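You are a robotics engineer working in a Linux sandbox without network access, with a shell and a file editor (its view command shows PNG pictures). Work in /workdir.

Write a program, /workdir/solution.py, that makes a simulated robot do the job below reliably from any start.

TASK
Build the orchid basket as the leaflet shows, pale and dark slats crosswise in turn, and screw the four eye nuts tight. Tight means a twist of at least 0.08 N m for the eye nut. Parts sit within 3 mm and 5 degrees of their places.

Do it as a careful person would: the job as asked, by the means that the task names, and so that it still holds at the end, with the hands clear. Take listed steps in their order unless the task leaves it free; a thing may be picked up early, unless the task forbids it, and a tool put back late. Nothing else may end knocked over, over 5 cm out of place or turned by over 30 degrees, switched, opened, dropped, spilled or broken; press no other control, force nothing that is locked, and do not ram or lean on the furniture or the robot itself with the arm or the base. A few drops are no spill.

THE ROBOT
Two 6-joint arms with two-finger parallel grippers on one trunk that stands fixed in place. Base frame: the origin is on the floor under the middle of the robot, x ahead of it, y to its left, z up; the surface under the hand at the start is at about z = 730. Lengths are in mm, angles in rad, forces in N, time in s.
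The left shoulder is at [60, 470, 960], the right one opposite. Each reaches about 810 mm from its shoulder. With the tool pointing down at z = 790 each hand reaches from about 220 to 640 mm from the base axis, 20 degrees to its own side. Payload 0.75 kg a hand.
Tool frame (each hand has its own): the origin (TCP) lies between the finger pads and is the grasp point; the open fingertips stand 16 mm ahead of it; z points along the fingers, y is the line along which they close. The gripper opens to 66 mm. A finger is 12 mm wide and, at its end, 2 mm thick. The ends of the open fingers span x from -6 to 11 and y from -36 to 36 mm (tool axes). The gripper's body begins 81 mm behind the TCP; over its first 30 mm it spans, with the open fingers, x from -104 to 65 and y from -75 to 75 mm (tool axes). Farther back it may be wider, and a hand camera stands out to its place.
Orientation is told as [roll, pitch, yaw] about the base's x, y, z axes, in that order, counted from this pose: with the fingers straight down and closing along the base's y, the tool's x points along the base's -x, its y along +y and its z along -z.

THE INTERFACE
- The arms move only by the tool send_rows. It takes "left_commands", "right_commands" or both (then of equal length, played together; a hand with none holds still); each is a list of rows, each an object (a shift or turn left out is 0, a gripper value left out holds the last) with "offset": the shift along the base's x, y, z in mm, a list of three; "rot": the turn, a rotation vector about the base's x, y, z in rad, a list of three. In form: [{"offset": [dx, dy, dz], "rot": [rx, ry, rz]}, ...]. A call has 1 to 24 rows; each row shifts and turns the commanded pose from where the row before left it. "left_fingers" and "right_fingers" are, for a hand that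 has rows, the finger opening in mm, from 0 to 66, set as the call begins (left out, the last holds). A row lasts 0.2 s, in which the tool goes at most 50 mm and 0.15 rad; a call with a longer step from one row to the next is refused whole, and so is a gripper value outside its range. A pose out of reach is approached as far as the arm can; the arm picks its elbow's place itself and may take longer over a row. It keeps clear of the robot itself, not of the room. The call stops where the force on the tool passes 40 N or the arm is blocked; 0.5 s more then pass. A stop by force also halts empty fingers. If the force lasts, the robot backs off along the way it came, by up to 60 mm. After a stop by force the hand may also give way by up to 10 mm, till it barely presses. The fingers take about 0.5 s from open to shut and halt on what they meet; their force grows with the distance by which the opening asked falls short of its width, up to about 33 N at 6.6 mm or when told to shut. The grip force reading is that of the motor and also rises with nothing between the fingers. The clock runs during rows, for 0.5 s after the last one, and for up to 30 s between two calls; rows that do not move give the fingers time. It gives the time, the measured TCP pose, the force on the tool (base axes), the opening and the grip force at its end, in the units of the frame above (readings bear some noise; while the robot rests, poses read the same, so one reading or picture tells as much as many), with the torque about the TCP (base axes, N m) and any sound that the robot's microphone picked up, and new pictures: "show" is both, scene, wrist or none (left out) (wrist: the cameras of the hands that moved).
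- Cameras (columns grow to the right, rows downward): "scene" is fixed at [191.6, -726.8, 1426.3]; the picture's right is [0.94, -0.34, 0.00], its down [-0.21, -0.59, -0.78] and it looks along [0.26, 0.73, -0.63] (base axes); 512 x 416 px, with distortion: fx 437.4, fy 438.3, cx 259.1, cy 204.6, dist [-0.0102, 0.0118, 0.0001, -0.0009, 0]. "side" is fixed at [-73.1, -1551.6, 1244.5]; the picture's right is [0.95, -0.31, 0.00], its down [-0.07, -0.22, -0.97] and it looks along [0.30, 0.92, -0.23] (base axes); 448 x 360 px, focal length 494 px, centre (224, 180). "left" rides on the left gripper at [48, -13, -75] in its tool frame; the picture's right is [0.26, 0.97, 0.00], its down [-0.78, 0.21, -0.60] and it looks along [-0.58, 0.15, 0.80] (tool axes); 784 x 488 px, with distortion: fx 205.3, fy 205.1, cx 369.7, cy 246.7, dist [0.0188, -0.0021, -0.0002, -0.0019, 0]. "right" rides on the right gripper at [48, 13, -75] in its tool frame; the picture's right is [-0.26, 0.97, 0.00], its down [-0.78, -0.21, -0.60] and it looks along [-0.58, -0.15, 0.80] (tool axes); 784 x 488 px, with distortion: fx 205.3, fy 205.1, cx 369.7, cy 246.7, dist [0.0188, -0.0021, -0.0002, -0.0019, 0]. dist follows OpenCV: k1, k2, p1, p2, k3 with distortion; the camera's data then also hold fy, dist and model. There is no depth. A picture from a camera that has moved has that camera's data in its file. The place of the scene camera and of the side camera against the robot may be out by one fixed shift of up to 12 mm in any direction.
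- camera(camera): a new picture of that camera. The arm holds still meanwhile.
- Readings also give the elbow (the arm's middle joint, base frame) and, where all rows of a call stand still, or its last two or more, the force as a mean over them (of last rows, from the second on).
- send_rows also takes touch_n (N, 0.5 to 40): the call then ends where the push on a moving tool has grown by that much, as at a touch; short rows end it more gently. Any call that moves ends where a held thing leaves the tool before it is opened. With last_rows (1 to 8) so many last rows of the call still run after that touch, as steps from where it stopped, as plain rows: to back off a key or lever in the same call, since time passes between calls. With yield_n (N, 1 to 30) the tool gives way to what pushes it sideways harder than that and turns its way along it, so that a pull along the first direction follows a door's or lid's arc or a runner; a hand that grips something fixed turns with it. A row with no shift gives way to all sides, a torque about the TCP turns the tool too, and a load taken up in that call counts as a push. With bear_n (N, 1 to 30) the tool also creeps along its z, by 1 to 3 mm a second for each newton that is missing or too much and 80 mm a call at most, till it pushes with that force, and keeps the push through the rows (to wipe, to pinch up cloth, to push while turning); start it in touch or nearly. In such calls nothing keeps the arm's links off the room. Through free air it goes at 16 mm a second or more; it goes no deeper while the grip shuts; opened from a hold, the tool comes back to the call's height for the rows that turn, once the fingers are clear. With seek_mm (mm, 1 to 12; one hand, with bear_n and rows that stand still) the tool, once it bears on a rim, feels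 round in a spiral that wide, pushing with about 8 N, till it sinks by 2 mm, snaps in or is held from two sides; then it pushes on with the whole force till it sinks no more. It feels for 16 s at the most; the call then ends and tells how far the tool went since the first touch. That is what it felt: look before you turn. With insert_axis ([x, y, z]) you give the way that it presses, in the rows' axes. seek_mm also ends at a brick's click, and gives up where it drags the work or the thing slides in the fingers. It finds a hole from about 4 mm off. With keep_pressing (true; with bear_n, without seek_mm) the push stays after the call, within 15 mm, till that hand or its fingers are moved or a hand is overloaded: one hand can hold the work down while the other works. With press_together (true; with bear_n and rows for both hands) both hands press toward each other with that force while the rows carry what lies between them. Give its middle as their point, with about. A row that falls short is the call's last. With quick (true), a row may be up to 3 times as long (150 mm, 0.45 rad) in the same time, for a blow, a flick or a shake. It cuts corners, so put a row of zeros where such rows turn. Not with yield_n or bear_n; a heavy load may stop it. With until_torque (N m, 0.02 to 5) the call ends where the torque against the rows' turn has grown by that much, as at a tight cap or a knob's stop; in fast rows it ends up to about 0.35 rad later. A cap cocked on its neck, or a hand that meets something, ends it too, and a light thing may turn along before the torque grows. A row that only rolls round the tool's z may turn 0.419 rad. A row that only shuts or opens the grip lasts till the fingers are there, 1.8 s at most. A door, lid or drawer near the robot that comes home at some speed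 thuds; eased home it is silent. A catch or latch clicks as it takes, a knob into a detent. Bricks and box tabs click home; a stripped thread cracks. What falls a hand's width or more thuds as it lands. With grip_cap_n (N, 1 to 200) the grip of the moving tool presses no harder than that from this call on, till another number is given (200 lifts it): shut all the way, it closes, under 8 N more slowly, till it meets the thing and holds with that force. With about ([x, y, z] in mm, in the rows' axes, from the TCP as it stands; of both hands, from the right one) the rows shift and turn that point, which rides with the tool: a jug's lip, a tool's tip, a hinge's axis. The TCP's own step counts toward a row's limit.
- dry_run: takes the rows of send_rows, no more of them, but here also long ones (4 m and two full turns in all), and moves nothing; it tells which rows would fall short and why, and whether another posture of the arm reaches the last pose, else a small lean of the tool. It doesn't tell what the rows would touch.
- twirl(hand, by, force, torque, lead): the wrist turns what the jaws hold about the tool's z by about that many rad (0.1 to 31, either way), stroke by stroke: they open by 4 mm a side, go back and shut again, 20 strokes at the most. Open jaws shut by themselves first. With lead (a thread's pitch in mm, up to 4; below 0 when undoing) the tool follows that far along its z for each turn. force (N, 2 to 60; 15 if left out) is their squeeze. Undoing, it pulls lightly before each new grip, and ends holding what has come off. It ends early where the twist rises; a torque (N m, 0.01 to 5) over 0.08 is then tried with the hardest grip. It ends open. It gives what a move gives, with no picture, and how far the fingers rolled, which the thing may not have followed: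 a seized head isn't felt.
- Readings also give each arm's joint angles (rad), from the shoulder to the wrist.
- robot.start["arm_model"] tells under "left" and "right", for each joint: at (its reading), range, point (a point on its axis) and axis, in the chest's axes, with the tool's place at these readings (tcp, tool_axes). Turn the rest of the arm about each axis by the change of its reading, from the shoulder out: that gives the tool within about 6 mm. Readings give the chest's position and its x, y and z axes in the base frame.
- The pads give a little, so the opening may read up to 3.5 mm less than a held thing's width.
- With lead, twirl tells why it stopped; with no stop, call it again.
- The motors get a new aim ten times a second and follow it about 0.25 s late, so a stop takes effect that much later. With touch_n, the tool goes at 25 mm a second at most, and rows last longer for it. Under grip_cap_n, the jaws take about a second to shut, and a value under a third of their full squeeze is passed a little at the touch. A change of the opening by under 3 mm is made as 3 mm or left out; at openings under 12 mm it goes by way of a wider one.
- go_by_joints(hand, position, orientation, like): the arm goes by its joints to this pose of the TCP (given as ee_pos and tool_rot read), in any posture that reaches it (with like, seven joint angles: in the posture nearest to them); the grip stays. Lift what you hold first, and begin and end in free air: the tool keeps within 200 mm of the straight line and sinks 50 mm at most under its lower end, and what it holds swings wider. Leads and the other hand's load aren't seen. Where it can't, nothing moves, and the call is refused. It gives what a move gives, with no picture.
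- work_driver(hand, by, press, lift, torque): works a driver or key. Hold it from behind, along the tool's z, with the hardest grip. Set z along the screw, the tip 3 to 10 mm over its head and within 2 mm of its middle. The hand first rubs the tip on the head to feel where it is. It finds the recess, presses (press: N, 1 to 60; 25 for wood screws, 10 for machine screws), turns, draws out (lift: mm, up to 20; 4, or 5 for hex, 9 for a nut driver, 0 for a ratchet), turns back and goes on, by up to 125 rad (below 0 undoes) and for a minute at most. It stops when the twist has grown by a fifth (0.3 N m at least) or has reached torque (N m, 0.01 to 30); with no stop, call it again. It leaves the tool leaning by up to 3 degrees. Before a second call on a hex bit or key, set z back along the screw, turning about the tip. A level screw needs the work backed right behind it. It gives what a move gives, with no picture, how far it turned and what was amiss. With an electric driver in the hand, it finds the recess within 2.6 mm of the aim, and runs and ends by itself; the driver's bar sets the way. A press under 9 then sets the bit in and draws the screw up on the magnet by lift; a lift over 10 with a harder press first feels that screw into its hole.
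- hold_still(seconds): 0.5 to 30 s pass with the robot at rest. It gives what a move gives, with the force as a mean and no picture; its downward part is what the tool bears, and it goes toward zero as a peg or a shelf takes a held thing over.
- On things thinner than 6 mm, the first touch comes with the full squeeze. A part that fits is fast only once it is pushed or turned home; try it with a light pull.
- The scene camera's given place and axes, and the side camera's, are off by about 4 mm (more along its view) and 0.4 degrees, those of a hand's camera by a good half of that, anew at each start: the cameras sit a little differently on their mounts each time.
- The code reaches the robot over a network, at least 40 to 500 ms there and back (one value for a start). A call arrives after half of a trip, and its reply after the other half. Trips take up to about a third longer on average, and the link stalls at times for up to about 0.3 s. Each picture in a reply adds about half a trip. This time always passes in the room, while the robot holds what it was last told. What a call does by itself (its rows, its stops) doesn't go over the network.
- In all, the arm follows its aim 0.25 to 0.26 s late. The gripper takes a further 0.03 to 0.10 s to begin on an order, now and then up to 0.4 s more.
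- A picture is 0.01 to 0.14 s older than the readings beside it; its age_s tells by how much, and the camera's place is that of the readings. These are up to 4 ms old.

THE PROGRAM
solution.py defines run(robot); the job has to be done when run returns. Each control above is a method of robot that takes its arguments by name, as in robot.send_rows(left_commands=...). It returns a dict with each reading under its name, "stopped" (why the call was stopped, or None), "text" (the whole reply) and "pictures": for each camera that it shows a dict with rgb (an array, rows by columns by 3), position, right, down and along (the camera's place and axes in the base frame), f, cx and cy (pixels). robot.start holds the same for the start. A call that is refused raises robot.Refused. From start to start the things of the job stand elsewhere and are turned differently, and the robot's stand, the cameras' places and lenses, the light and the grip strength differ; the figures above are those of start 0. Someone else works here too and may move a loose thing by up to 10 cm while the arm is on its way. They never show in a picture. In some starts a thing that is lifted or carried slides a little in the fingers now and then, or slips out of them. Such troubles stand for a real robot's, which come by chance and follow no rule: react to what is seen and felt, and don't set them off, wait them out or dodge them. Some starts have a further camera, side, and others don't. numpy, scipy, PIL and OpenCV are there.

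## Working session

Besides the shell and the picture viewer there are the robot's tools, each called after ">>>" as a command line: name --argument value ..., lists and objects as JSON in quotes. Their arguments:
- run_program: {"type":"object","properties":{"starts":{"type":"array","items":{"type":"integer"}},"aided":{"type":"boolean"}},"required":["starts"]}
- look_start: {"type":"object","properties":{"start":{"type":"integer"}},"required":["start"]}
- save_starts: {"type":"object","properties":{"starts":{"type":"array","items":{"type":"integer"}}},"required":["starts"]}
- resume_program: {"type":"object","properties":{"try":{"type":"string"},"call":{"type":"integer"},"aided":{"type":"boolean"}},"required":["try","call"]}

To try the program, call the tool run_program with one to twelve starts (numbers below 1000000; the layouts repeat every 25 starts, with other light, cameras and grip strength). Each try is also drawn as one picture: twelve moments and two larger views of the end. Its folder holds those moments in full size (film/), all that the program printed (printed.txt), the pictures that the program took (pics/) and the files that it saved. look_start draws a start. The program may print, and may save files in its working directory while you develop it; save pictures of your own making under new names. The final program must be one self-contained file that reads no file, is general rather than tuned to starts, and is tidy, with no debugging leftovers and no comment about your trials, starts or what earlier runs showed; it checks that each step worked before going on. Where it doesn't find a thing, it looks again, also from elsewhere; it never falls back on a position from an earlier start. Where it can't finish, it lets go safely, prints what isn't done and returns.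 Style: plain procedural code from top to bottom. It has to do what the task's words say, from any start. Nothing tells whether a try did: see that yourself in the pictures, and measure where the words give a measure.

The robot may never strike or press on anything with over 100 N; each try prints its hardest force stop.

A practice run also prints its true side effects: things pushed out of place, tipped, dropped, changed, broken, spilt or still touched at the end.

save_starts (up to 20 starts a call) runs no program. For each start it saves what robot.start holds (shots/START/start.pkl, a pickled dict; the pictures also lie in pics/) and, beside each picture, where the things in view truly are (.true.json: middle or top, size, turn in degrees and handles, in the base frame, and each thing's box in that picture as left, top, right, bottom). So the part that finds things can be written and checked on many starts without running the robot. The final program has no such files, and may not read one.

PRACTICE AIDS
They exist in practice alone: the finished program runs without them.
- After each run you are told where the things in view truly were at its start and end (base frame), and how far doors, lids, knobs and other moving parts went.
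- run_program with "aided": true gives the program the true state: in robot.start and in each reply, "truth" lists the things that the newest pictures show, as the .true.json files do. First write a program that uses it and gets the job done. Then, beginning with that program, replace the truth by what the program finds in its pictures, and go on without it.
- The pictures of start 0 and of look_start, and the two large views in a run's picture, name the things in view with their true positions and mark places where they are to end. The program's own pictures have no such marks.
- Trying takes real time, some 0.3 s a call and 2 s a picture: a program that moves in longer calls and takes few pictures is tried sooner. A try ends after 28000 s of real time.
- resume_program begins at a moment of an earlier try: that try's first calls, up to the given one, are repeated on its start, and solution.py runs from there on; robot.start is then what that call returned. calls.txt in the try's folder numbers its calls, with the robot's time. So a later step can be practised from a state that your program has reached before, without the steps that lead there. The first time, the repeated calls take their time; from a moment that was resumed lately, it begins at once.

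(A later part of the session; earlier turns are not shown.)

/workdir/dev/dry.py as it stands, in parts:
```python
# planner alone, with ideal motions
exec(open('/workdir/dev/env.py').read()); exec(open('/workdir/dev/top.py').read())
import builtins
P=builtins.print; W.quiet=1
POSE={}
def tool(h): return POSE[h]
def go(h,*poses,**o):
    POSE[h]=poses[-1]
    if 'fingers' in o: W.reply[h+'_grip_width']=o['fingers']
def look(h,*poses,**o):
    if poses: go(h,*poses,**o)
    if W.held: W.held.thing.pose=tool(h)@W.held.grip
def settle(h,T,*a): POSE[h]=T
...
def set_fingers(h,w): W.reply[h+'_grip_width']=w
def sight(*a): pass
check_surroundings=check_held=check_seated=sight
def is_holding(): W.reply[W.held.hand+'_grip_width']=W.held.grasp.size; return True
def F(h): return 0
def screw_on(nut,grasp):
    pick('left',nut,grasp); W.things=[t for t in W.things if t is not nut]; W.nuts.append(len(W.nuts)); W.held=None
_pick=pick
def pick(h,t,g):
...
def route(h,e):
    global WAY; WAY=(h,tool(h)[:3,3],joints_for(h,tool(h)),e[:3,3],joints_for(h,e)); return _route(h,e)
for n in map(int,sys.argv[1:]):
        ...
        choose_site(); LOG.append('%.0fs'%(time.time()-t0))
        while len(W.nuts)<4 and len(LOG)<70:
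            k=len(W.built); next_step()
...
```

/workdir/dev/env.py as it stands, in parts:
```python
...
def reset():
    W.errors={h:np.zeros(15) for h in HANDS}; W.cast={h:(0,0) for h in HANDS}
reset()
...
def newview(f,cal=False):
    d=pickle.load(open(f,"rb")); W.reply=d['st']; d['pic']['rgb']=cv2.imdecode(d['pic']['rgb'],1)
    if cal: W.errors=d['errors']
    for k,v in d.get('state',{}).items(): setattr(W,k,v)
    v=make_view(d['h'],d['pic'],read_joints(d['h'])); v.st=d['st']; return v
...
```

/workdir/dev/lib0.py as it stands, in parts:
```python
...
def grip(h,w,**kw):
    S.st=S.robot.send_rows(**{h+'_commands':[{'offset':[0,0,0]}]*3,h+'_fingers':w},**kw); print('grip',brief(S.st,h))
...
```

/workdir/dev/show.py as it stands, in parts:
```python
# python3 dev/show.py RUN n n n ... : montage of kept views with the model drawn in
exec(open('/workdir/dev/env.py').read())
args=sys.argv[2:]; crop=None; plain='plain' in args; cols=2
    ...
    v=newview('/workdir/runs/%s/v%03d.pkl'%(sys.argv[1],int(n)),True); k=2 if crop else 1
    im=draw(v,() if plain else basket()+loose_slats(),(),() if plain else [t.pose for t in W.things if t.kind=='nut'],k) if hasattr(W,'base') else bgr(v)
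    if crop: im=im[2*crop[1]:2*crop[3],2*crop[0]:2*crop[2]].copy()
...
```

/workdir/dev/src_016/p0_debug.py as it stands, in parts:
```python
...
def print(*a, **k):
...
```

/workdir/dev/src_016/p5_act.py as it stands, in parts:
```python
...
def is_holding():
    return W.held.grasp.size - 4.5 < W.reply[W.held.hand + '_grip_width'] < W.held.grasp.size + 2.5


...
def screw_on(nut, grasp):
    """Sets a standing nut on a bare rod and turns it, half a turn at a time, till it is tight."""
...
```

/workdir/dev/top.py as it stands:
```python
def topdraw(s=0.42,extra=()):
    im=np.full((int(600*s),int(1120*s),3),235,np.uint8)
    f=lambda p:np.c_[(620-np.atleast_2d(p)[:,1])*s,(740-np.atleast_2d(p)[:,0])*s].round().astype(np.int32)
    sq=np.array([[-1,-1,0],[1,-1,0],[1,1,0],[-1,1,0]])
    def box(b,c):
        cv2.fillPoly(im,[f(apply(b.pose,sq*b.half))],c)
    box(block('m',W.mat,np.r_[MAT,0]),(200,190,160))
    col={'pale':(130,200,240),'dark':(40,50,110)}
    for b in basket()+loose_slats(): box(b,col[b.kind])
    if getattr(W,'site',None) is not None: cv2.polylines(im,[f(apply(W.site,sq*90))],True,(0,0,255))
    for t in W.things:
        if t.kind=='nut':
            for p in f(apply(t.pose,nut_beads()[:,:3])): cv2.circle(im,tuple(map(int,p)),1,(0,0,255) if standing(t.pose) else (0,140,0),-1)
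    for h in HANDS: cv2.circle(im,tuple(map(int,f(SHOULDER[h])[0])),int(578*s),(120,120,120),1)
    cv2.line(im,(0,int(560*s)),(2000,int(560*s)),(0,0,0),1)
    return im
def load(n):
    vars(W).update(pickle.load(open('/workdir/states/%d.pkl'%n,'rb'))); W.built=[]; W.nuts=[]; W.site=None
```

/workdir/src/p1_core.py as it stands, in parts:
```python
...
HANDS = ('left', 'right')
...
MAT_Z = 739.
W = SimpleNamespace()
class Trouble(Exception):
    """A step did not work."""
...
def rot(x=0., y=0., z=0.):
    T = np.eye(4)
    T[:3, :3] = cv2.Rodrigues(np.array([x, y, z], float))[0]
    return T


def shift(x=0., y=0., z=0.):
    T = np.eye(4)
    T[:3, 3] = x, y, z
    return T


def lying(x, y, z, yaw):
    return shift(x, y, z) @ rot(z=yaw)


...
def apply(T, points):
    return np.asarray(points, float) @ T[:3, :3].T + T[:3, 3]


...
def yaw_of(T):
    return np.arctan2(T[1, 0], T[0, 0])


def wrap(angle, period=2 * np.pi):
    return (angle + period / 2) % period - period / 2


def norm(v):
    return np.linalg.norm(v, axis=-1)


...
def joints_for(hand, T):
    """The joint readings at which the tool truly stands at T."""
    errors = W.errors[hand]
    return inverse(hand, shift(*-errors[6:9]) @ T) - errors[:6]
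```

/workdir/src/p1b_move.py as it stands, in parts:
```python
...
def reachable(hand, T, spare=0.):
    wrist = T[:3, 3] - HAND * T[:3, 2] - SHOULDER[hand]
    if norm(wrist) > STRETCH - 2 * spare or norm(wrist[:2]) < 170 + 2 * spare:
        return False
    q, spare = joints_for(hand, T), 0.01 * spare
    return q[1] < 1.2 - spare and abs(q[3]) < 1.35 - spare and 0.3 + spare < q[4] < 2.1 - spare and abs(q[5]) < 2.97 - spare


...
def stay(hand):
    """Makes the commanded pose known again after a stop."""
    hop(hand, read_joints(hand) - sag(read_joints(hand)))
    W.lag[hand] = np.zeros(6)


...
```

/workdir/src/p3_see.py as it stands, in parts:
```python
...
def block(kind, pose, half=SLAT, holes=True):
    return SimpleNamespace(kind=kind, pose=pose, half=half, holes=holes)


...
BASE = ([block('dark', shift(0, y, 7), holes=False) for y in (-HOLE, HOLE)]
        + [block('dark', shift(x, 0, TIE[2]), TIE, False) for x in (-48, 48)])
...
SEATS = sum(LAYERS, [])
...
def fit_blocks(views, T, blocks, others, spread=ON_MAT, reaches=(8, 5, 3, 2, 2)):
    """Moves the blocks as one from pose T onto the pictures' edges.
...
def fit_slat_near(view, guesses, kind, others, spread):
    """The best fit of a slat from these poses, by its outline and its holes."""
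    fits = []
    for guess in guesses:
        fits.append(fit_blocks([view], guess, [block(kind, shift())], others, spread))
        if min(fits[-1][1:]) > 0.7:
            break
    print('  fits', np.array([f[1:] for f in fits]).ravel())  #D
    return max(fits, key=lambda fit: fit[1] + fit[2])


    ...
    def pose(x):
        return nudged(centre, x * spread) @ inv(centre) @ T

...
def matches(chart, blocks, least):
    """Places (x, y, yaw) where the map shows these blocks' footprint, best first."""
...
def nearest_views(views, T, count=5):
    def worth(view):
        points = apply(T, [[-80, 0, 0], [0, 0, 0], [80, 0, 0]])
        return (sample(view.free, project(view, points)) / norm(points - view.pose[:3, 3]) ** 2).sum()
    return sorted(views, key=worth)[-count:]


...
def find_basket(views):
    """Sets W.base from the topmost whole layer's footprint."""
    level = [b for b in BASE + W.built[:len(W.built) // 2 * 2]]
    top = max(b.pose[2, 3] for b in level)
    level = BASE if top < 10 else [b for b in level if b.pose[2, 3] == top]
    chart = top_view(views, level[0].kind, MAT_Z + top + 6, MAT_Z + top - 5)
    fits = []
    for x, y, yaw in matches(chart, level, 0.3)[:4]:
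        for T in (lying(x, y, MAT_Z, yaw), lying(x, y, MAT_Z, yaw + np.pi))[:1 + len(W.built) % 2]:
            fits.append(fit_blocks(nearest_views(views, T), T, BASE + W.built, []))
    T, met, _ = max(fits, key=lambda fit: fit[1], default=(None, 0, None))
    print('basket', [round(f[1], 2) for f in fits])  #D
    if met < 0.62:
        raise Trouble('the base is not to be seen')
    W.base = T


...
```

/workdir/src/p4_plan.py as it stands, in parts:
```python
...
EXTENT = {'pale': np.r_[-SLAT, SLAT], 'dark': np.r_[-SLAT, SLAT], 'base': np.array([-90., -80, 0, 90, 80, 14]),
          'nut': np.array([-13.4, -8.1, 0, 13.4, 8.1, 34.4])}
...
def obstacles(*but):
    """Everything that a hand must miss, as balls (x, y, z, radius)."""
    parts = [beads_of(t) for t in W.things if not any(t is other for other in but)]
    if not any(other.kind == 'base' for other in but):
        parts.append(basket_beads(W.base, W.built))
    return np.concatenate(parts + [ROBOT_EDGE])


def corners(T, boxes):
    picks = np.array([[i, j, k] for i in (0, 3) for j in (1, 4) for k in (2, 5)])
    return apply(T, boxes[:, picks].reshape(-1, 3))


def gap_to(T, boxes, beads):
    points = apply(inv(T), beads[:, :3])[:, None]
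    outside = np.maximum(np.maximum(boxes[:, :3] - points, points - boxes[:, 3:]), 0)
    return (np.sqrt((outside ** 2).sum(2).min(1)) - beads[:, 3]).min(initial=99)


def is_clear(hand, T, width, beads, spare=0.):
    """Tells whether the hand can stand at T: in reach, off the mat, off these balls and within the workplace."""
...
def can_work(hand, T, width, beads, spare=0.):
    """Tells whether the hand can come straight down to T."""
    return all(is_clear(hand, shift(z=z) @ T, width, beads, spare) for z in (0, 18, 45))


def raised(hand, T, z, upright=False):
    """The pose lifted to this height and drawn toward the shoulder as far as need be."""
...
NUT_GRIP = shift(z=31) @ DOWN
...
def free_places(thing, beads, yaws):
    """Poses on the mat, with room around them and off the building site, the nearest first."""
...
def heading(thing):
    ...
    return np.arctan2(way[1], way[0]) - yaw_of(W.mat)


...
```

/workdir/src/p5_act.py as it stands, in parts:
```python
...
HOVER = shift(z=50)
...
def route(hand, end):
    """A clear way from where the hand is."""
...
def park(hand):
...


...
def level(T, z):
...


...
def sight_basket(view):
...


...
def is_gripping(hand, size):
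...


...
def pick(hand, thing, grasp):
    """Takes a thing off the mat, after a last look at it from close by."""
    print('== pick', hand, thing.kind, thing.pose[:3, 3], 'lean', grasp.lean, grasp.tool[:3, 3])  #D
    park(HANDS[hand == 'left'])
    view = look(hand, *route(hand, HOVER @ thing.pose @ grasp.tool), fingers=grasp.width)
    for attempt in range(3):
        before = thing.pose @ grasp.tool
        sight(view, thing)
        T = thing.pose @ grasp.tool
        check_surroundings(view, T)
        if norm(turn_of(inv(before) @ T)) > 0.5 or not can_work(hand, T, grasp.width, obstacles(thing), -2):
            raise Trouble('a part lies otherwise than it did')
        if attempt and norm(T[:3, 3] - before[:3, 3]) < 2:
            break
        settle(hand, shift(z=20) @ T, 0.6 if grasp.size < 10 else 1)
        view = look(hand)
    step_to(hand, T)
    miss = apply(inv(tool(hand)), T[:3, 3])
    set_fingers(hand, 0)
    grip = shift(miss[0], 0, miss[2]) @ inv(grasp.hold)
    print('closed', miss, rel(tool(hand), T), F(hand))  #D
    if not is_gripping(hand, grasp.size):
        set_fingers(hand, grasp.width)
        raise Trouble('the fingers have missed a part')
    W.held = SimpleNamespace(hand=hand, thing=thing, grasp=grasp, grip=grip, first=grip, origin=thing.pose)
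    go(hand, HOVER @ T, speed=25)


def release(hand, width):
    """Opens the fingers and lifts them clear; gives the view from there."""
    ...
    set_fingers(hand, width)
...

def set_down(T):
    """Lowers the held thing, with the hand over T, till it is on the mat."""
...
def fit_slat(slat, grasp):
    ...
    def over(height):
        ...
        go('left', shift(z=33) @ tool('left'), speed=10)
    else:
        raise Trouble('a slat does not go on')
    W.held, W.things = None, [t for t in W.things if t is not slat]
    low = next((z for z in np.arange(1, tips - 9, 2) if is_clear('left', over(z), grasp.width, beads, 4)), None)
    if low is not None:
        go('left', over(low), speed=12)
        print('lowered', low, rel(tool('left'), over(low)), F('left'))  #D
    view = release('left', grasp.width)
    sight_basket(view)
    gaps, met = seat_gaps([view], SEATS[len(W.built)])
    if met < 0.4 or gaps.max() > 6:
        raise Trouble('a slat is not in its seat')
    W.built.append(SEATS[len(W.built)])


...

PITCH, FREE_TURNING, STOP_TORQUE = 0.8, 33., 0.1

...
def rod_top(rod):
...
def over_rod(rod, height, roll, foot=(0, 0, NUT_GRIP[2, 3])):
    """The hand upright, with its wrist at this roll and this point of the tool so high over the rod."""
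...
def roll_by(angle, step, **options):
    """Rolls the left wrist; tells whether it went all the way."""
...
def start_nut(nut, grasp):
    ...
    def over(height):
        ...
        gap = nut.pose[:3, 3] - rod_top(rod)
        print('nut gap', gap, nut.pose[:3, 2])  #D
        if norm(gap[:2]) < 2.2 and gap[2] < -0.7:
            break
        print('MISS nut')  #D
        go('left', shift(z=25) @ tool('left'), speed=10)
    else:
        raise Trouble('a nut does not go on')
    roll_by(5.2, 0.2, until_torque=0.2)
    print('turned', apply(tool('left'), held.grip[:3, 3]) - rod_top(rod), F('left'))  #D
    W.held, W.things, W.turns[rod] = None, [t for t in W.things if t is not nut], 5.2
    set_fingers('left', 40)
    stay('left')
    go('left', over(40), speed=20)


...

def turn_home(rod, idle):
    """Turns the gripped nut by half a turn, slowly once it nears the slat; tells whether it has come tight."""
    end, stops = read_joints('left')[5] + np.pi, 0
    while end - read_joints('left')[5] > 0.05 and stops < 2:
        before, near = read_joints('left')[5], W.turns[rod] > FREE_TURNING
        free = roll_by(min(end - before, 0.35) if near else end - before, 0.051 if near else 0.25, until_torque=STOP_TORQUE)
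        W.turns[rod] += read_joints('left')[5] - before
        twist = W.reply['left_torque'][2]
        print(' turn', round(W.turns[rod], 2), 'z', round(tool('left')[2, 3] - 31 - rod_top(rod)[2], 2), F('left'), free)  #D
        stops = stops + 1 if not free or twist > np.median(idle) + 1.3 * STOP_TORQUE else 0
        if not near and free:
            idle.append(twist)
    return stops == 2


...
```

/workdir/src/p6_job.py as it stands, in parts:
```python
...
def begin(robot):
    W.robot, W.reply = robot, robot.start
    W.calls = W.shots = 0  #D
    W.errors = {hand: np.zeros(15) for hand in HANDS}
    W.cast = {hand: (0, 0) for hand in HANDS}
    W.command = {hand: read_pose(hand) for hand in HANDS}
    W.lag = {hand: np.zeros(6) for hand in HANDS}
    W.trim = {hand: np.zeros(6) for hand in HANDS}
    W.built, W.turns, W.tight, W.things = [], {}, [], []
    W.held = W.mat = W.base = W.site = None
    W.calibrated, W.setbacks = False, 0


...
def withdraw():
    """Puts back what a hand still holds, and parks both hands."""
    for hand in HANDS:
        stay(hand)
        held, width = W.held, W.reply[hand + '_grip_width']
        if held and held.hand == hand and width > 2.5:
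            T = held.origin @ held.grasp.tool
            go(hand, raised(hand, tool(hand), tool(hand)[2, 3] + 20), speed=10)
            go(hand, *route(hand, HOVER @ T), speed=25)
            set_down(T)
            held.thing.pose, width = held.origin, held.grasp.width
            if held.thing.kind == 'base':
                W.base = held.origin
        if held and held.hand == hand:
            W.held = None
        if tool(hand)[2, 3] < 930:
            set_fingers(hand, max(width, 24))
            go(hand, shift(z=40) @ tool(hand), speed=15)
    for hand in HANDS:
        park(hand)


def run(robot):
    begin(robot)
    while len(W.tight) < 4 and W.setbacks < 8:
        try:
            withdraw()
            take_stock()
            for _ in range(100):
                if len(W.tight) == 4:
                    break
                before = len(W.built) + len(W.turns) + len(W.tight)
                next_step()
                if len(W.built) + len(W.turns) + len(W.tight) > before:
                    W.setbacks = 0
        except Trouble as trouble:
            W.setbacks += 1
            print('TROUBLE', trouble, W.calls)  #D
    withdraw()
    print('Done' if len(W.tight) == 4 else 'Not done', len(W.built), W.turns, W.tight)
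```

```bash
cd /workdir; python3 - <<'E'
def sub(f,a,b):
    s=open(f).read(); assert s.count(a)==1,(f,a,s.count(a)); open(f,'w').write(s.replace(a,b))
f='src/p5_act.py'
s=open(f).read()
a=s.index("def turn_home("); 
s=s[:a]+'''def turn_nut(rod):
    """Turns the gripped nut to the stroke's end, slowly once it nears the slat, and lets go; tells whether it came tight."""
    stops = 0
    while stops == 1 or not stops and read_joints('left')[5] < STROKE_END - 0.05:
        before, near = read_joints('left')[5], W.turns[rod] > FREE_TURNING
        angle = 0.15 if stops else min(STROKE_END - before, 0.35 if near else 7)
        free = roll_by(angle, 0.051 if near or stops else 0.25, until_torque=STOP_TORQUE)
        W.turns[rod] += read_joints('left')[5] - before
        twist = W.reply['left_torque'][2]
        print(' turn', round(W.turns[rod], 2), 'z', round(tool('left')[2, 3] - 31 - rod_top(rod)[2], 2), F('left'), free)  #D
        stops = stops + 1 if not free or twist > np.median(W.idle_twists) + 1.3 * STOP_TORQUE else 0
        if not near and free:
            W.idle_twists.append(twist)
    set_fingers('left', 40)
    return stops == 2


def tighten(rod):
    """Screws the nut on this rod down, half a turn at a time, till it is tight."""
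    print('== tighten', rod)  #D
    park('right')
    view = look('left', *route('left', over_rod(rod, 36, STROKE_END - np.pi)), fingers=40)
    for stroke in range(24):
        roll = read_joints('left')[5]
        if view:
            roll += wrap(joints_for('left', sight_nut_on(view, rod) @ NUT_GRIP)[5] - roll, np.pi)
        T = over_rod(rod, max(-2 - PITCH * W.turns[rod] / (2 * np.pi), -7), roll)
        gap = tool('left')[:3, 3] - T[:3, 3]
        print('stroke', stroke, gap, round(roll, 2))  #D
        if view or norm(gap[:2]) > 1.2 or abs(gap[2]) > 1.5:
            settle('left', T, 0.6)
        set_fingers('left', 0)
        if not is_gripping('left', 5.8):
            print(F('left'))  #D
            raise Trouble('the fingers have missed a nut')
        if turn_nut(rod):
            break
        roll_by(-np.pi, 0.3)
        view = look('left') if stroke % 4 == 3 or W.turns[rod] > FREE_TURNING + np.pi else None
    else:
        raise Trouble('a nut does not come tight')
    stay('left')
    nut = sight_nut_on(look('left', over_rod(rod, 36, read_joints('left')[5]), speed=20), rod)
    if nut[2, 3] - rod_top(rod)[2] > -4 and W.turns[rod] < FREE_TURNING:
        raise Trouble('a nut binds before it is home')
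    W.tight.append(rod)
'''
open(f,'w').write(s)
sub(f,"PITCH, FREE_TURNING, STOP_TORQUE = 0.8, 33., 0.1","PITCH, STROKE_END, FREE_TURNING, STOP_TORQUE = 0.8, 2.7, 33., 0.1")
sub(f,"""    roll_by(5.2, 0.2, until_torque=0.2)
    print('turned', apply(tool('left'), held.grip[:3, 3]) - rod_top(rod), F('left'))  #D
    W.held, W.things, W.turns[rod] = None, [t for t in W.things if t is not nut], 5.2
    set_fingers('left', 40)
    stay('left')
    go('left', over(40), speed=20)
""","""    W.held, W.things, W.turns[rod] = None, [t for t in W.things if t is not nut], 0.
    turn_nut(rod)
    stay('left')
    go('left', over_rod(rod, 36, read_joints('left')[5]), speed=20)
""")
sub(f,"""    view = release('left', grasp.width)
    sight_basket(view)
    gaps, met = seat_gaps([view], SEATS[len(W.built)])
""","""    gaps, met = seat_gaps([release('left', grasp.width)], SEATS[len(W.built)])
""")
sub('src/p6_job.py',"W.calibrated, W.setbacks = False, 0","W.calibrated, W.setbacks, W.idle_twists = False, 0, [0.04]")
sub('src/p6_job.py',"except Trouble as trouble:","except (Trouble, robot.Refused) as trouble:")
sub('src/p3_see.py',"""        for T in (lying(x, y, MAT_Z, yaw), lying(x, y, MAT_Z, yaw + np.pi))[:1 + len(W.built) % 2]:
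            fits.append(fit_blocks(nearest_views(views, T), T, BASE + W.built, []))
""","""        T = lying(x, y, MAT_Z, former + wrap(yaw - former, np.pi))
        fits.append(fit_blocks(nearest_views(views, T), T, BASE + W.built, []))
""")
sub('src/p3_see.py',"""    fits = []
    for x, y, yaw in matches(chart, level""","""    fits, former = [], 0 if W.base is None else yaw_of(W.base)
    for x, y, yaw in matches(chart, level""")
sub('dev/top.py',"W.nuts=[]","W.turns={}; W.tight=[]; W.setbacks=0")
f='dev/dry.py'
sub(f,"""def screw_on(nut,grasp):
    pick('left',nut,grasp); W.things=[t for t in W.things if t is not nut]; W.nuts.append(len(W.nuts)); W.held=None
""","""def stay(h): pass
def turn_nut(r): W.turns[r]=40; W.reply['left_grip_width']=40; return True
def sight_nut_on(v,r): return shift(*rod_top(r))@shift(z=-7)
def seat_gaps(*a): return np.zeros(2),1
def read_joints(h): return joints_for(h,POSE[h])
""")
sub(f,"check_surroundings=check_held=check_seated=sight\ndef is_holding(): W.reply[W.held.hand+'_grip_width']=W.held.grasp.size; return True","check_surroundings=check_held=sight\ndef is_gripping(h,s): W.reply[h+'_grip_width']=s; return True")
sub(f,"def F(h): return 0","def F(h): return (0,)")
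sub(f,"len(W.nuts)<4 and len(LOG)<70","len(W.tight)<4 and len(LOG)<70")
sub('dev/env.py',"W.cast={h:(0,0) for h in HANDS}","W.cast={h:(0,0) for h in HANDS}; W.base=None; W.turns={}")
sub('dev/show.py',"if hasattr(W,'base')","if W.base is not None")
E
export OMP_NUM_THREADS=1; (timeout 560 python3 dev/dry.py 4 0 1 2 3 5 6 7 8 9 10 11 12 > /tmp/d1.txt 2>&1 &  timeout 560 python3 dev/dry.py 13 14 15 16 17 18 19 20 21 22 23 24 > /tmp/d2.txt 2>&1; wait); cut -c1-260 /tmp/d1.txt /tmp/d2.txt
```

```text
FAIL Trouble('there is no clear way') ('left', array([277.93, 182.66, 807.  ]), array([-0.92,  0.33,  2.06,  0.01,  0.78, -0.98]), array([284.46, 435.83, 807.  ]), array([-0.14,  0.01,  2.56,  0.01,  0.59, -0.88])) 
4 3 4s 4s Lp Lp
0 40 14s 1s Lp Lp Lp Ld Ln Lb Lp* Lp* Lp* Lp* Ld* Ld* Lp* Rp Lp* Ld* Ld* Rp Lp* Rp Lp* Ld-0.6 Ld* Rd Ld* Rp Lp* Rp Lp* Ln-0.7 Ln Ln-0.7 Ln Ln-0.3 Ln-0.7 Ln Rn Ln+0.8 Ln
1 41 12s 1s Lp Lp Lp Ld Ln Lb Lp* Lp* Lp* Lp* Ld* Ld* Lp Lp* Rp-0.3 Lp* Ld* Ld* Rp Lp* Rp Lp* Ld-0.7 Ld* Rd Ld* Rp Lp* Rp Lp* Ln-0.7 Ln Ln-0.7 Ln Rn Ln+0.8 Ln Rn Ln+0.8 Ln
2 42 16s 3s Lp Lp Lp Ld Ld Ln Lb Lp* Lp* Lp* Lp* Ld* Ld* Lp* Rp Lp* Ld* Ld* Rp Lp* Rp Lp* Ld-0.6 Ld* Rd Ld* Rp Lp* Rp Lp* Ln-0.7 Ln Ln Ln-0.7 Ln Rn Ln+0.8 Ln Rn Ln+0.8 Ln
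3 40 15s 1s Lp Lp Ld Ld Ln Lb Lp* Lp* Lp* Lp* Ld* Ld* Lp* Rp Lp* Ld* Ld* Lp-0.6 Lp* Rp Lp* Ld-0.7 Ld* Rd Ld* Rp Lp* Rp Lp* Ln-0.7 Ln Ln-0.3 Ln-0.7 Ln Rn-0.3 Ln+0.8 Ln Rn Ln
5 42 16s 1s Lp Lp Lp Ld Ln Lb Lp* Lp* Lp* Lp* Ld* Ld* Lp* Rp-0.3 Lp* Ld* Rd-0.3 Ld* Rp-0.3 Lp* Rp Lp* Rd Ld* Rd Ld* Rp Lp* Rp Lp* Ln-0.7 Ln Ln-0.6 Ln-0.7 Ln Ln-0.3 Ln-0.7 Ln Rn Ln+0.8 Ln
6 38 13s 1s Lp Ld Lb Lp* Lp* Lp* Lp* Ld* Ld* Lp* Rp Lp* Ld* Ld* Rp Lp* Rp Lp* Ld-0.3 Ld* Rd Ld* Rp Lp* Rp Lp* Ln-0.7 Ln Ln Ln-0.7 Ln Rn Ln+0.8 Ln Rn Ln+0.8 Ln
7 40 14s 1s Lp Ld Ld Ld Ln Lb Lp* Lp* Lp* Lp* Ld* Ld* Lp* Lp-0.3 Lp* Ld* Ld* Rp Lp* Rp Lp* Ld-0.6 Ld* Rd Ld* Rp Lp* Rp Lp* Ln+0.8 Ln Ln-0.7 Ln Ln-0.3 Ln-0.7 Ln Ln-0.7 Ln+0.8 Ln
8 40 17s 1s Lp Lp Lp Ld Lb Lp* Lp* Lp* Lp* Ld* Ld* Lp* Rp Lp* Ld* Ld* Rp Lp* Rp Lp* Ld+0.6 Ld* Rd Ld* Rp Lp* Rp Lp* Ln-0.7 Ln Ln-0.3 Ln-0.7 Ln Rn Ln+0.8 Ln Rn Ln+0.8 Ln
9 40 20s 3s Ld Ld Ld Rn+0.6 Lp Lb Lp* Lp* Lp* Lp* Ld* Ld* Lp* Rp Lp* Ld* Ld* Rp Lp* Rp Lp* Ld-0.3 Ld* Rd Ld* Rp Lp* Rp Lp* Ln-0.7 Ln Ln-0.7 Ln Rn-0.3 Ln-0.7 Ln Rn-0.3 Ln+0.8 Ln
10 40 20s 3s Lp Lp Lp Ld Ld Ln Lb Lp* Lp* Lp* Lp* Ld* Ld* Lp* Rp Lp* Ld* Ld* Rp Lp* Rp Lp* Ld-0.6 Ld* Rd Ld* Rp Lp* Rp Lp* Ln+0.8 Ln Ln-0.7 Ln Ln-0.7 Ln Rn Ln+0.8 Ln
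11 39 13s 1s Lp Lp Lp Ld Ln Lb Lp* Lp* Lp* Lp* Ld* Ld* Lp* Rp Lp* Ld* Ld* Rp Lp* Rp Lp* Ld-0.6 Ld* Rd Ld* Rp Lp* Rp Lp* Ln-0.7 Ln Ln+0.8 Ln Ln-0.7 Ln Rn Ln+0.8 Ln
12 41 12s 1s Lp Ld Ld Ld Lb Lp* Lp* Lp* Lp* Ld* Ld* Lp* Lp-0.6 Lp* Ld* Ld* Rp Lp* Rp Lp* Ld-0.6 Ld* Rd Ld* Rp Lp* Rp Lp* Ln Ln-0.7 Ln Ln-0.6 Ln-0.7 Ln Ln Ln+0.8 Ln Rn Ln+0.8 Ln
13 43 15s 1s Lp Ld Ld Ld Ln Lb Lp* Lp* Lp* Lp* Ld* Ld* Lp* Rp Lp* Ld* Ld Ld* Rp Lp* Rp Lp* Ld-0.6 Ld* Rd Ld* Rp Lp* Rp Lp* Ln Ln-0.7 Ln Ln Ln-0.7 Ln Rn Ln+0.8 Ln Rn Ln+0.8 Ln
14 38 12s 1s Lp Lp Ld Ln Lb Lp* Lp* Lp* Lp* Ld* Ld* Lp* Lp-0.3 Lp* Ld* Ld* Rp Lp* Rp Lp* Ld+0.3 Ld* Rd Ld* Rp Lp* Rp Lp* Ln-0.7 Ln Ln-0.7 Ln Ln-0.7 Ln Rn+0.3 Ln-0.7 Ln
15 40 12s 1s Lp Lp Lp Ld Ln Lb Lp* Lp* Lp* Lp* Ld* Ld* Lp* Rp Lp* Ld* Ld* Rp Lp* Rp Lp* Rd-0.3 Ld* Rd Ld* Rp Lp* Rp Lp* Ln-0.7 Ln Ln Ln-0.7 Ln Rn+0.8 Ln+0.8 Ln Ln-0.3 Ln
16 38 9s 1s Lp Lp Ld Lb Lp* Lp* Lp* Lp* Ld* Ld* Lp* Lp-0.3 Lp* Ld* Ld* Rp Lp* Rp Lp* Ld-0.7 Ld* Rd Ld* Rp Lp* Rp Lp* Ln-0.7 Ln Ln-0.7 Ln Ln Ln+0.8 Ln Ln+0.3 Ln+0.8 Ln
17 41 13s 1s Lp Ld Ld Ld Rn+0.6 Ln Lb Lp* Lp* Lp* Lp* Ld* Ld* Lp* Rp Lp* Ld* Ld* Rp Lp* Rp Lp* Ld-0.3 Ld* Rd Ld* Rp Lp* Rp Lp* Ln+0.8 Ln Ln-0.7 Ln Rn-0.3 Ln+0.8 Ln Rn Ln+0.8 Ln
18 39 13s 1s Lp Lp Ld Ln Lb Lp* Lp* Lp* Lp* Ld* Ld* Lp* Lp-0.3 Lp* Ld* Ld* Rp Lp* Rp Lp* Ld Ld* Rd Ld* Rp Lp* Rp Lp* Ln-0.7 Ln Ln-0.7 Ln Rn Ln-0.7 Ln Rn Ln+0.8 Ln
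19 40 16s 1s Lp Ld Ld Ld Lb Lp* Lp* Lp* Lp* Ld* Ld* Lp* Rp Lp* Ld* Ld* Rp Lp* Rp Lp* Ld-0.6 Ld* Rd Ld* Rp Lp* Rp Lp* Ln-0.7 Ln Ln+0.3 Ln-0.7 Ln Ln+0.8 Ln+0.8 Ln Rn Ln+0.8 Ln
20 41 16s 2s Lp Ld Ld Ln Ln Lb Lp* Lp* Lp* Lp* Ld* Ld* Lp* Rp Lp* Ld* Ld Ld* Rp Lp* Rp Lp* Ld-0.6 Ld* Rd Ld* Rp Lp* Rp Lp* Ln-0.7 Ln Ln-0.7 Ln Ln-0.6 Ln+0.8 Ln Rn Ln+0.8 Ln
21 41 19s 1s Lp Lp Lp Ld Ln Lb Lp* Lp* Lp* Lp* Ld* Ld* Lp* Rp Lp* Ld* Ld* Rp Lp* Rp Lp* Rd-0.3 Ld* Rd Ld* Rp Lp* Rp Lp* Ln-0.7 Ln Ln+0.8 Ln-0.7 Ln Rn Ln+0.8 Ln Rn Ln+0.8 Ln
22 41 20s 6s Lp Lp Lp Ld Ln Ln Lb Lp* Lp* Lp* Lp* Ld* Ld* Lp* Rp-0.3 Lp* Ld* Ld* Rp Lp* Rp Lp* Ld-0.3 Ld* Rd Ld* Rp Lp* Rp Lp* Ln-0.7 Ln Ln-0.7 Ln Rn Ln+0.8 Ln Rn Ln+0.8 Ln
23 41 18s 1s Lp Lp Lp Ld Lb Lp* Lp* Lp* Lp* Ld* Ld* Lp* Rp Lp* Ld* Ld* Rp Lp* Rp Lp* Ld-0.6 Ld* Rd Ld* Rp Lp* Rp Lp* Ln Ln-0.7 Ln Ln Ln-0.7 Ln Rn Ln+0.8 Ln Rn Ln+0.8 Ln
24 41 15s 1s Lp Lp Ld Ld Ln Lb Lp* Lp* Lp* Lp* Ld* Ld* Lp* Rp Lp* Ld* Ld* Rp Lp* Rp Lp* Ld-0.6 Ld* Rd Ld* Rp Lp* Rp Lp* Ln-0.7 Ln Ln Ln-0.7 Ln Rn Ln+0.8 Ln Rn Ln+0.8 Ln
```

```bash
cd /workdir; export OMP_NUM_THREADS=1; cat > /tmp/t.py <<'E'
import sys
sys.argv=['x','4']
src=open('/workdir/dev/dry.py').read()
src=src.replace("global WAY; WAY=","global WAY,LAST; LAST=(h,tool(h),e,W.held); WAY=")
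exec(src)
h,s,e,held=LAST
P(W.site[:3,3], held.grip, yaw_of(s@held.grip), yaw_of(e@held.grip))
beads=obstacles(held.thing)
for z in (807,850,905,935,965):
  for nm,T in (('s',s),('e',e)):
    R=raised(h,T,z); P(z,nm,R[:3,3],reachable(h,R,-2),joints_for(h,R),is_clear(h,R,19,beads,-2),gap_to(R@held.grip,EXTENT['pale'][None],beads))
E
python3 /tmp/t.py
```

```text
FAIL Trouble('there is no clear way') ('left', array([277.93, 182.66, 807.  ]), array([-0.92,  0.33,  2.06,  0.01,  0.78, -0.98]), array([284.46, 435.83, 807.  ]), array([-0.14,  0.01,  2.56,  0.01,  0.59, -0.88])) 
4 3 5s 4s Lp Lp
[291.29 105.51 739.  ] [[-1.    0.   -0.   30.  ]
 [ 0.    1.    0.    0.  ]
 [ 0.    0.   -1.   11.06]
 [ 0.    0.    0.    1.  ]] 0.09406774539631182 0.7733981633974485
807 s [277.93 182.66 807.  ] True [-0.92  0.33  2.06  0.01  0.78 -0.98] True -9.946161287913355
807 e [284.46 435.83 807.  ] True [-0.14  0.01  2.56  0.01  0.59 -0.88] True 16.177071564784114
850 s [277.93 182.66 850.  ] True [-0.92  0.23  2.02  0.01  0.91 -0.98] True -12.0
850 e [284.46 435.83 850.  ] True [-0.14 -0.14  2.51  0.01  0.79 -0.88] True 16.10213662900184
905 s [277.93 182.66 905.  ] True [-0.92  0.13  1.95  0.01  1.08 -0.98] True 32.9461611948542
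905 e [284.46 435.83 905.  ] True [-0.14 -0.29  2.42  0.01  1.03 -0.88] True 41.00862777927708
935 s [277.93 182.66 935.  ] True [-0.92  0.08  1.89  0.01  1.18 -0.98] True 62.946161149087516
935 e [284.46 435.83 935.  ] True [-0.14 -0.34  2.35  0.01  1.15 -0.88] True 51.38634128423742
965 s [277.93 182.66 965.  ] True [-0.92  0.05  1.83  0.01  1.28 -0.98] True 92.94616110332072
965 e [284.46 435.83 965.  ] True [-0.14 -0.38  2.28  0.01  1.27 -0.88] True 51.21173406777034
```

View /tmp/a4.png

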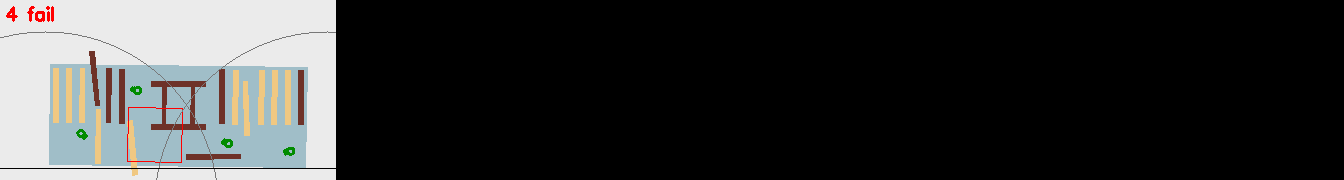

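```bash
cd /workdir; ls shots/4/pics; python3 - <<'E'
import cv2,json,glob
ims=[cv2.imread(f) for f in sorted(glob.glob('shots/4/pics/*.png'))]
print([i.shape for i in ims])
import numpy as np
sc=cv2.imread(glob.glob('shots/4/pics/*scene.png')[0]); l=cv2.imread(glob.glob('shots/4/pics/*left.png')[0])
sc=cv2.resize(sc,None,fx=2,fy=2,interpolation=cv2.INTER_CUBIC)
l=cv2.resize(l,None,fx=1.3,fy=1.3)
o=np.zeros((832,1024+l.shape[1],3),np.uint8); o[:,:1024]=sc; o[:l.shape[0],1024:]=l
cv2.imwrite('/tmp/a.png',o)
t=json.load(open(glob.glob('shots/4/pics/*scene.true.json')[0]))
for x in (t if isinstance(t,list) else t.get('things',t)): print({k:v for k,v in x.items() if k in('name','middle','turn','turn_deg','top')} if isinstance(x,dict) else x)
E
```

```text
000_left.json
000_left.png
000_left.true.json
000_right.json
000_right.png
000_right.true.json
000_scene.json
000_scene.png
000_scene.true.json
000_side.json
000_side.png
000_side.true.json
[(488, 784, 3), (488, 784, 3), (416, 512, 3), (360, 448, 3)]
{'name': 'basket base'}
{'name': 'pale slat'}
{'name': 'pale slat'}
{'name': 'pale slat'}
{'name': 'pale slat'}
{'name': 'dark slat'}
{'name': 'dark slat'}
{'name': 'pale slat'}
{'name': 'pale slat'}
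{'name': 'dark slat'}
{'name': 'dark slat'}
{'name': 'pale slat'}
{'name': 'pale slat'}
{'name': 'dark slat'}
{'name': 'dark slat'}
{'name': 'pale slat'}
```

View /tmp/a.png

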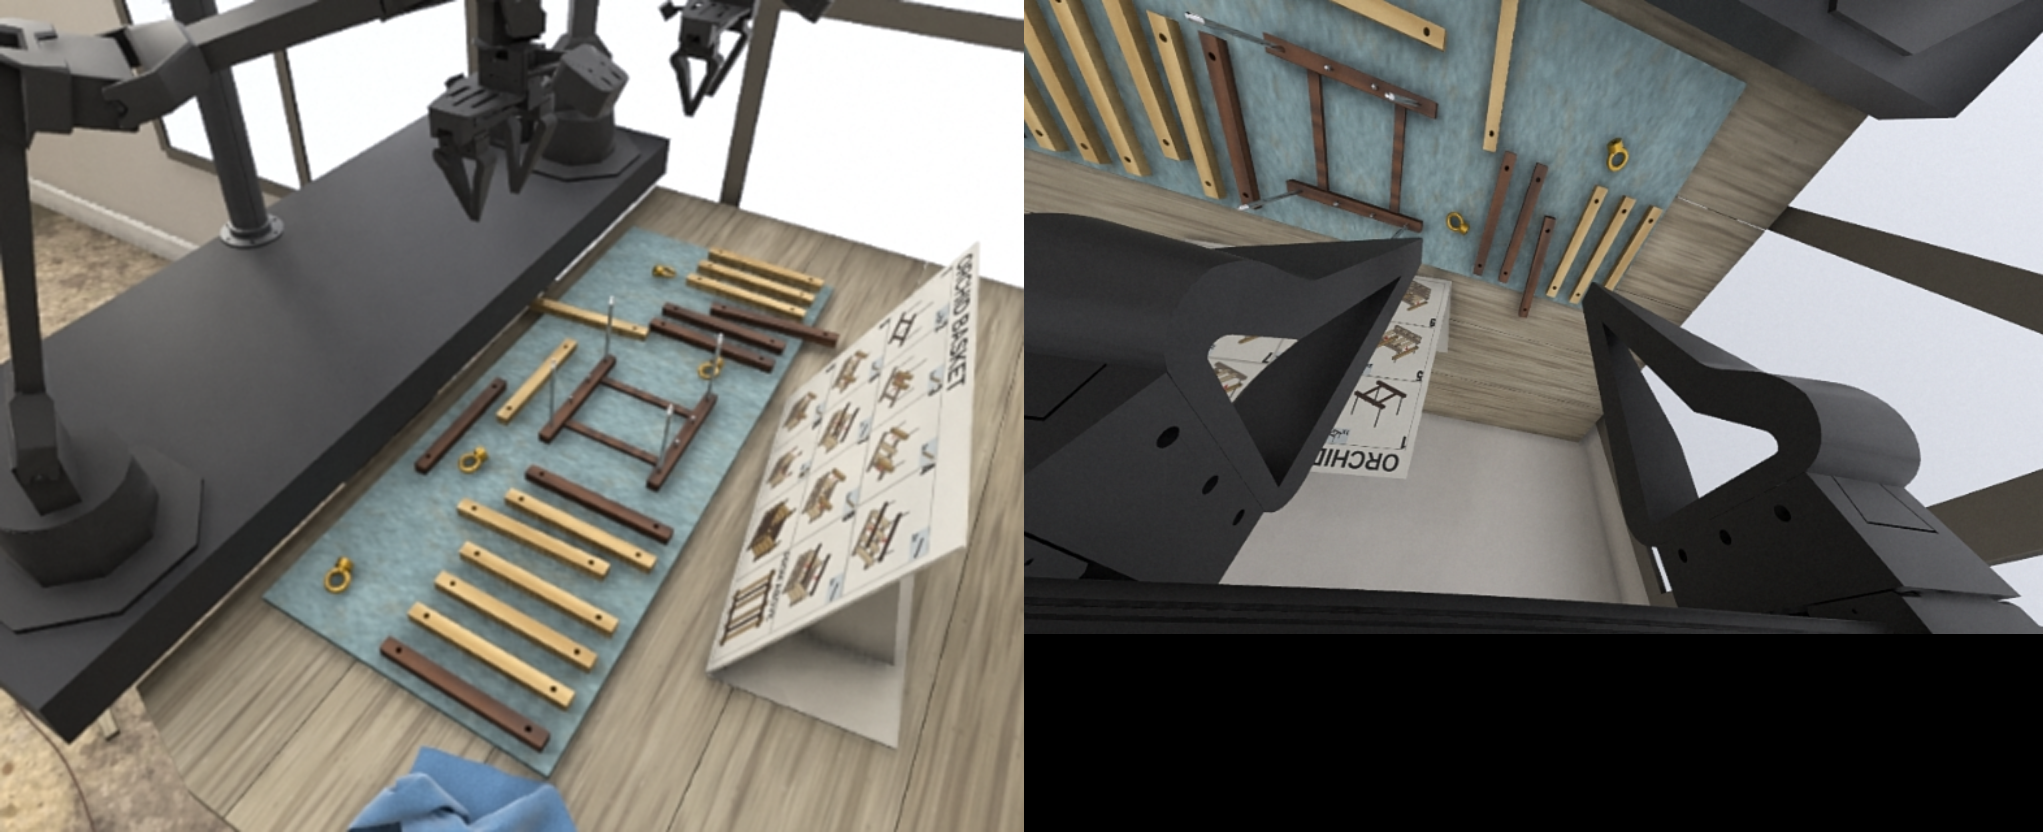

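```bash
cd /workdir; python3 - <<'E'
def sub(f,a,b):
    s=open(f).read(); assert s.count(a)==1,(f,a,s.count(a)); open(f,'w').write(s.replace(a,b))
f='src/p5_act.py'
sub(f,"""    go(hand, HOVER @ T, speed=25)


def release""","""    outward = shift(x=overhang(thing)) @ T
    go(hand, *[shift(z=20) @ T, shift(z=20) @ outward] if overhang(thing) else [], HOVER @ outward, speed=25)


def put_back():
    \"\"\"Sets the held thing down where it came from, or else at a free place.\"\"\"
    held, hand, thing = W.held, W.held.hand, W.held.thing
    thing.pose = held.origin
    beads, places = obstacles(thing), [] if overhang(thing) else [held.origin]
    if thing.kind != 'base':
        places += free_places(thing, beads, np.r_[heading(thing), np.arange(8) * np.pi / 4])
    place = next((place for place in places if can_work(hand, place @ held.grasp.tool, held.grasp.width, beads, -2)), held.origin)
    go(hand, raised(hand, tool(hand), tool(hand)[2, 3] + 20), speed=10)
    go(hand, *route(hand, HOVER @ place @ held.grasp.tool), speed=25)
    set_down(place @ held.grasp.tool)
    thing.pose = place
    if thing.kind == 'base':
        W.base = place


def release""")
sub('src/p4_plan.py',"""def gap_to(""",'''def overhang(thing):
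    """How far a thing lies under the edge of the robot's stand."""
    return max(0, 186 - corners(thing.pose, EXTENT[thing.kind][None])[:, 0].min())


def gap_to(''')
f='src/p6_job.py'
s=open(f).read()
a=s.index("        held, width = W.held, W.reply[hand + '_grip_width']"); b=s.index("        if tool(hand)[2, 3] < 930:")
s=s[:a]+"""        width = W.reply[hand + '_grip_width']
        if W.held and W.held.hand == hand:
            if width > 2.5:
                put_back()
            width, W.held = W.held.grasp.width, None
"""+s[b:]
open(f,'w').write(s)
E
export OMP_NUM_THREADS=1; python3 dev/dry.py 4 | cut -c1-250
cat > /tmp/t.py <<'E'
exec(open('/workdir/dev/env.py').read())
import re,builtins
W.quiet=1
for run in ('016_start0','016_start6','016_start8'):
    L=open('/workdir/runs/%s/log.txt'%run).read().splitlines()
    for i,l in enumerate(L):
        if l.startswith('seated'):
            n=int(re.match(r'\[v(\d+)',L[i-1]).group(1))
            v=newview('/workdir/runs/%s/v%03d.pkl'%(run,n),True); W.turns={}
            W.base=level(W.base,MAT_Z); k=len(W.built); seat=SEATS[k]
            W.things=[t for t in W.things if t.kind=='nut' or t.pose[2,3]<748]
            W.built.append(seat)
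            try: sight_basket(v)
            except Trouble: builtins.print('base fail')
            W.built.pop()
            g,m=seat_gaps([v],seat)
            out=[]
            for dz,tilt in ((-5,0),(-10,0),(-5,0.07),(-25,0)):
                s2=block(seat.kind,shift(z=dz)@seat.pose@rot(y=tilt)); g2,m2=seat_gaps([v],s2); out.append('%s %.2f'%(g2.round(0),m2))
            nxt='%.2f'%seat_gaps([v],SEATS[k+1])[1] if k<15 else ''
            builtins.print(run[-1],n,k,g,round(m,2),'|',' '.join(out),'| empty',nxt)
E
python3 /tmp/t.py
```

```text
4 70 197s 4s Lp Lp Ld Lb Lp* Lp* Lp* Lp* Ld* Ld* Lp* Rp Rp Rp Rp Rp Rp Rp Rp Rp Rp Rp Rp Rp Rp Rp Rp Rp Rp Rp Rp Rp Rp Rp Rp Rp Rp Rp Rp Rp Rp Rp Rp Rp Rp Rp Rp Rp Rp Rp Rp Rp Rp Rp Rp Rp Rp Rp Rp Rp Rp Rp Rp Rp Rp Rp Rp Rp Rp
0 53 0 [0.39 0.62] 1.0 | [5. 6.] 1.00 [10. 11.] 1.00 [ 0. 10.] 1.00 [25. 25.] 1.00 | empty 0.17
0 59 1 [-0.05  0.08] 1.0 | [5. 5.] 1.00 [10. 10.] 1.00 [-0. 10.] 1.00 [25. 25.] 1.00 | empty 0.00
0 63 2 [-0.6  -1.52] 0.88 | [4. 3.] 0.88 [9. 8.] 0.88 [-1.  8.] 0.88 [24. 22.] 0.87 | empty 0.00
base fail
0 75 3 [ 0.32 -1.17] 0.85 | [5. 3.] 0.85 [10.  8.] 0.85 [0. 8.] 0.84 [25. 23.] 0.66 | empty 0.00
0 81 4 [0.46 2.83] 0.65 | [5. 7.] 0.66 [10. 12.] 0.64 [ 0. 12.] 0.64 [19. 19.] 0.41 | empty 0.21
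0 85 5 [0.06 1.73] 0.63 | [5. 7.] 0.63 [ 2. 11.] 0.41 [ 0. 11.] 0.63 [0. 0.] 0.00 | empty 0.00
0 89 6 [ 0.21 -1.59] 0.77 | [5. 3.] 0.75 [10.  7.] 0.77 [0. 6.] 0.78 [25. 21.] 0.74 | empty 0.00
0 122 7 [ 0.59 -0.7 ] 0.82 | [6. 4.] 0.82 [-5.  6.] 0.49 [1. 9.] 0.81 [9. 8.] 0.54 | empty 0.00
0 126 8 [ 0.3 -0.4] 0.73 | [5. 4.] 0.73 [10.  9.] 0.72 [0. 9.] 0.71 [18. 20.] 0.50 | empty 0.00
0 130 9 [-0.12  1.59] 0.65 | [5. 7.] 0.68 [10. 12.] 0.66 [-0. 11.] 0.64 [14. 25.] 0.34 | empty 0.00
0 137 10 [ 0.12 -0.04] 0.86 | [5. 5.] 0.85 [10. 10.] 0.86 [ 0. 10.] 0.85 [25. 24.] 0.66 | empty 0.00
0 144 11 [-0.26 -1.73] 0.82 | [5. 3.] 0.82 [10.  8.] 0.82 [-0.  8.] 0.82 [24. 23.] 0.55 | empty 0.00
6 31 0 [0.02 0.72] 1.0 | [5. 6.] 1.00 [10. 11.] 1.00 [-0. 11.] 1.00 [25. 25.] 1.00 | empty 0.19
6 35 1 [-0.01  0.98] 1.0 | [5. 6.] 1.00 [10. 11.] 1.00 [-0. 11.] 1.00 [25. 26.] 1.00 | empty 0.00
6 41 2 [-0.59  2.64] 0.88 | [4. 8.] 0.88 [ 9. 12.] 0.88 [-1. 12.] 0.88 [24. 27.] 0.89 | empty 0.00
6 45 3 [0.03 0.96] 0.87 | [5. 6.] 0.87 [10. 10.] 0.87 [ 0. 10.] 0.87 [25. 24.] 0.86 | empty 0.00
6 49 4 [-0.55  2.1 ] 0.67 | [4. 7.] 0.73 [ 9. 12.] 0.73 [-1. 12.] 0.70 [17. 23.] 0.50 | empty 0.00
6 53 5 [-0.32  3.69] 0.61 | [5. 8.] 0.62 [10. 13.] 0.61 [-0.  9.] 0.56 [0. 0.] 0.00 | empty 0.00
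6 57 6 [-0.32  1.24] 0.87 | [5. 6.] 0.88 [10. 10.] 0.85 [-0. 10.] 0.85 [25. 25.] 0.86 | empty 0.00
6 79 7 [-0.62  1.05] 0.86 | [4. 6.] 0.86 [ 9. 10.] 0.89 [-1. 10.] 0.88 [24. 24.] 0.88 | empty 0.00
6 83 8 [-0.9   1.05] 0.71 | [4. 6.] 0.72 [ 9. 11.] 0.73 [-1. 10.] 0.72 [15. 21.] 0.48 | empty 0.00
6 87 9 [-0.1   2.73] 0.64 | [5. 7.] 0.63 [10. 12.] 0.63 [-0. 11.] 0.62 [14. 21.] 0.29 | empty 0.00
6 94 10 [-0.38  1.48] 0.88 | [5. 6.] 0.89 [10. 11.] 0.90 [-0. 10.] 0.91 [25. 24.] 0.90 | empty 0.00
6 101 11 [-0.36  1.43] 0.88 | [5. 6.] 0.88 [10. 11.] 0.88 [-0. 10.] 0.88 [25. 25.] 0.89 | empty 0.00
6 123 12 [0.04 0.78] 0.81 | [5. 6.] 0.81 [10. 11.] 0.81 [0. 9.] 0.80 [19. 22.] 0.60 | empty 0.00
6 130 13 [0.02 2.3 ] 0.69 | [5. 7.] 0.68 [10. 12.] 0.68 [ 0. 12.] 0.67 [13. 11.] 0.29 | empty 0.00
6 137 14 [0.01 0.92] 0.93 | [5. 6.] 0.93 [10. 11.] 0.93 [ 0. 10.] 0.92 [25. 25.] 0.91 | empty 0.00
6 144 15 [-0.58  1.4 ] 0.91 | [4. 6.] 0.91 [ 9. 11.] 0.92 [-1. 11.] 0.91 [24. 26.] 0.92 | empty 
8 35 0 [ 0.25 -0.35] 1.0 | [5. 5.] 1.00 [10. 10.] 1.00 [ 0. 10.] 1.00 [25. 24.] 1.00 | empty 0.17
8 58 1 [ 0.34 -0.78] 1.0 | [5. 4.] 1.00 [10.  9.] 1.00 [0. 9.] 1.00 [25. 24.] 1.00 | empty 0.00
8 66 2 [0.6  2.86] 0.87 | [6. 7.] 0.86 [11. 12.] 0.86 [ 1. 11.] 0.89 [26. 26.] 0.81 | empty 0.00
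8 70 3 [ 0.98 -0.92] 0.89 | [6. 4.] 0.89 [11.  9.] 0.89 [1. 9.] 0.89 [26. 23.] 0.88 | empty 0.00
8 74 4 [-0.07  2.85] 0.57 | [5. 8.] 0.63 [10. 12.] 0.57 [ 0. 11.] 0.62 [14. 18.] 0.32 | empty 0.29
8 78 5 [-0.41  0.52] 0.63 | [5. 5.] 0.64 [10. 10.] 0.63 [-0.  9.] 0.62 [-0.  0.] 0.00 | empty 0.00
8 82 6 [ 0.73 -0.81] 0.84 | [6. 4.] 0.84 [11.  9.] 0.84 [1. 9.] 0.86 [26. 24.] 0.84 | empty 0.00
8 91 7 [ 0.27 -0.9 ] 0.85 | [5. 4.] 0.85 [10.  9.] 0.85 [0. 9.] 0.84 [25. 24.] 0.83 | empty 0.00
8 95 8 [-0.25  1.  ] 0.68 | [5. 6.] 0.68 [10. 10.] 0.69 [-0.  9.] 0.66 [20. 18.] 0.49 | empty 0.00
8 99 9 [-0.74  0.61] 0.59 | [4. 5.] 0.60 [-3. 10.] 0.38 [-1.  9.] 0.56 [0. 0.] 0.00 | empty 0.00
8 106 10 [0.1  0.57] 0.9 | [5. 6.] 0.90 [10. 10.] 0.89 [ 0. 10.] 0.89 [25. 23.] 0.65 | empty 0.00
8 132 11 [-1.87 -0.49] 0.85 | [3. 4.] 0.86 [8. 9.] 0.86 [-2.  8.] 0.84 [23. 22.] 0.83 | empty 0.00
8 139 12 [-0.5  -0.43] 0.85 | [4. 5.] 0.85 [9. 9.] 0.84 [-1.  9.] 0.82 [16. 20.] 0.61 | empty 0.00
8 146 13 [1.27 1.24] 0.66 | [6. 6.] 0.66 [ 3. 11.] 0.43 [ 1. 11.] 0.66 [0. 0.] 0.00 | empty 0.00
8 153 14 [0.58 1.24] 0.9 | [6. 6.] 0.89 [11. 11.] 0.89 [ 1. 11.] 0.88 [26. 25.] 0.86 | empty 0.00
8 160 15 [-1.88 -2.8 ] 0.88 | [3. 2.] 0.88 [8. 7.] 0.88 [-2.  7.] 0.88 [23. 22.] 0.88 | empty 
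```

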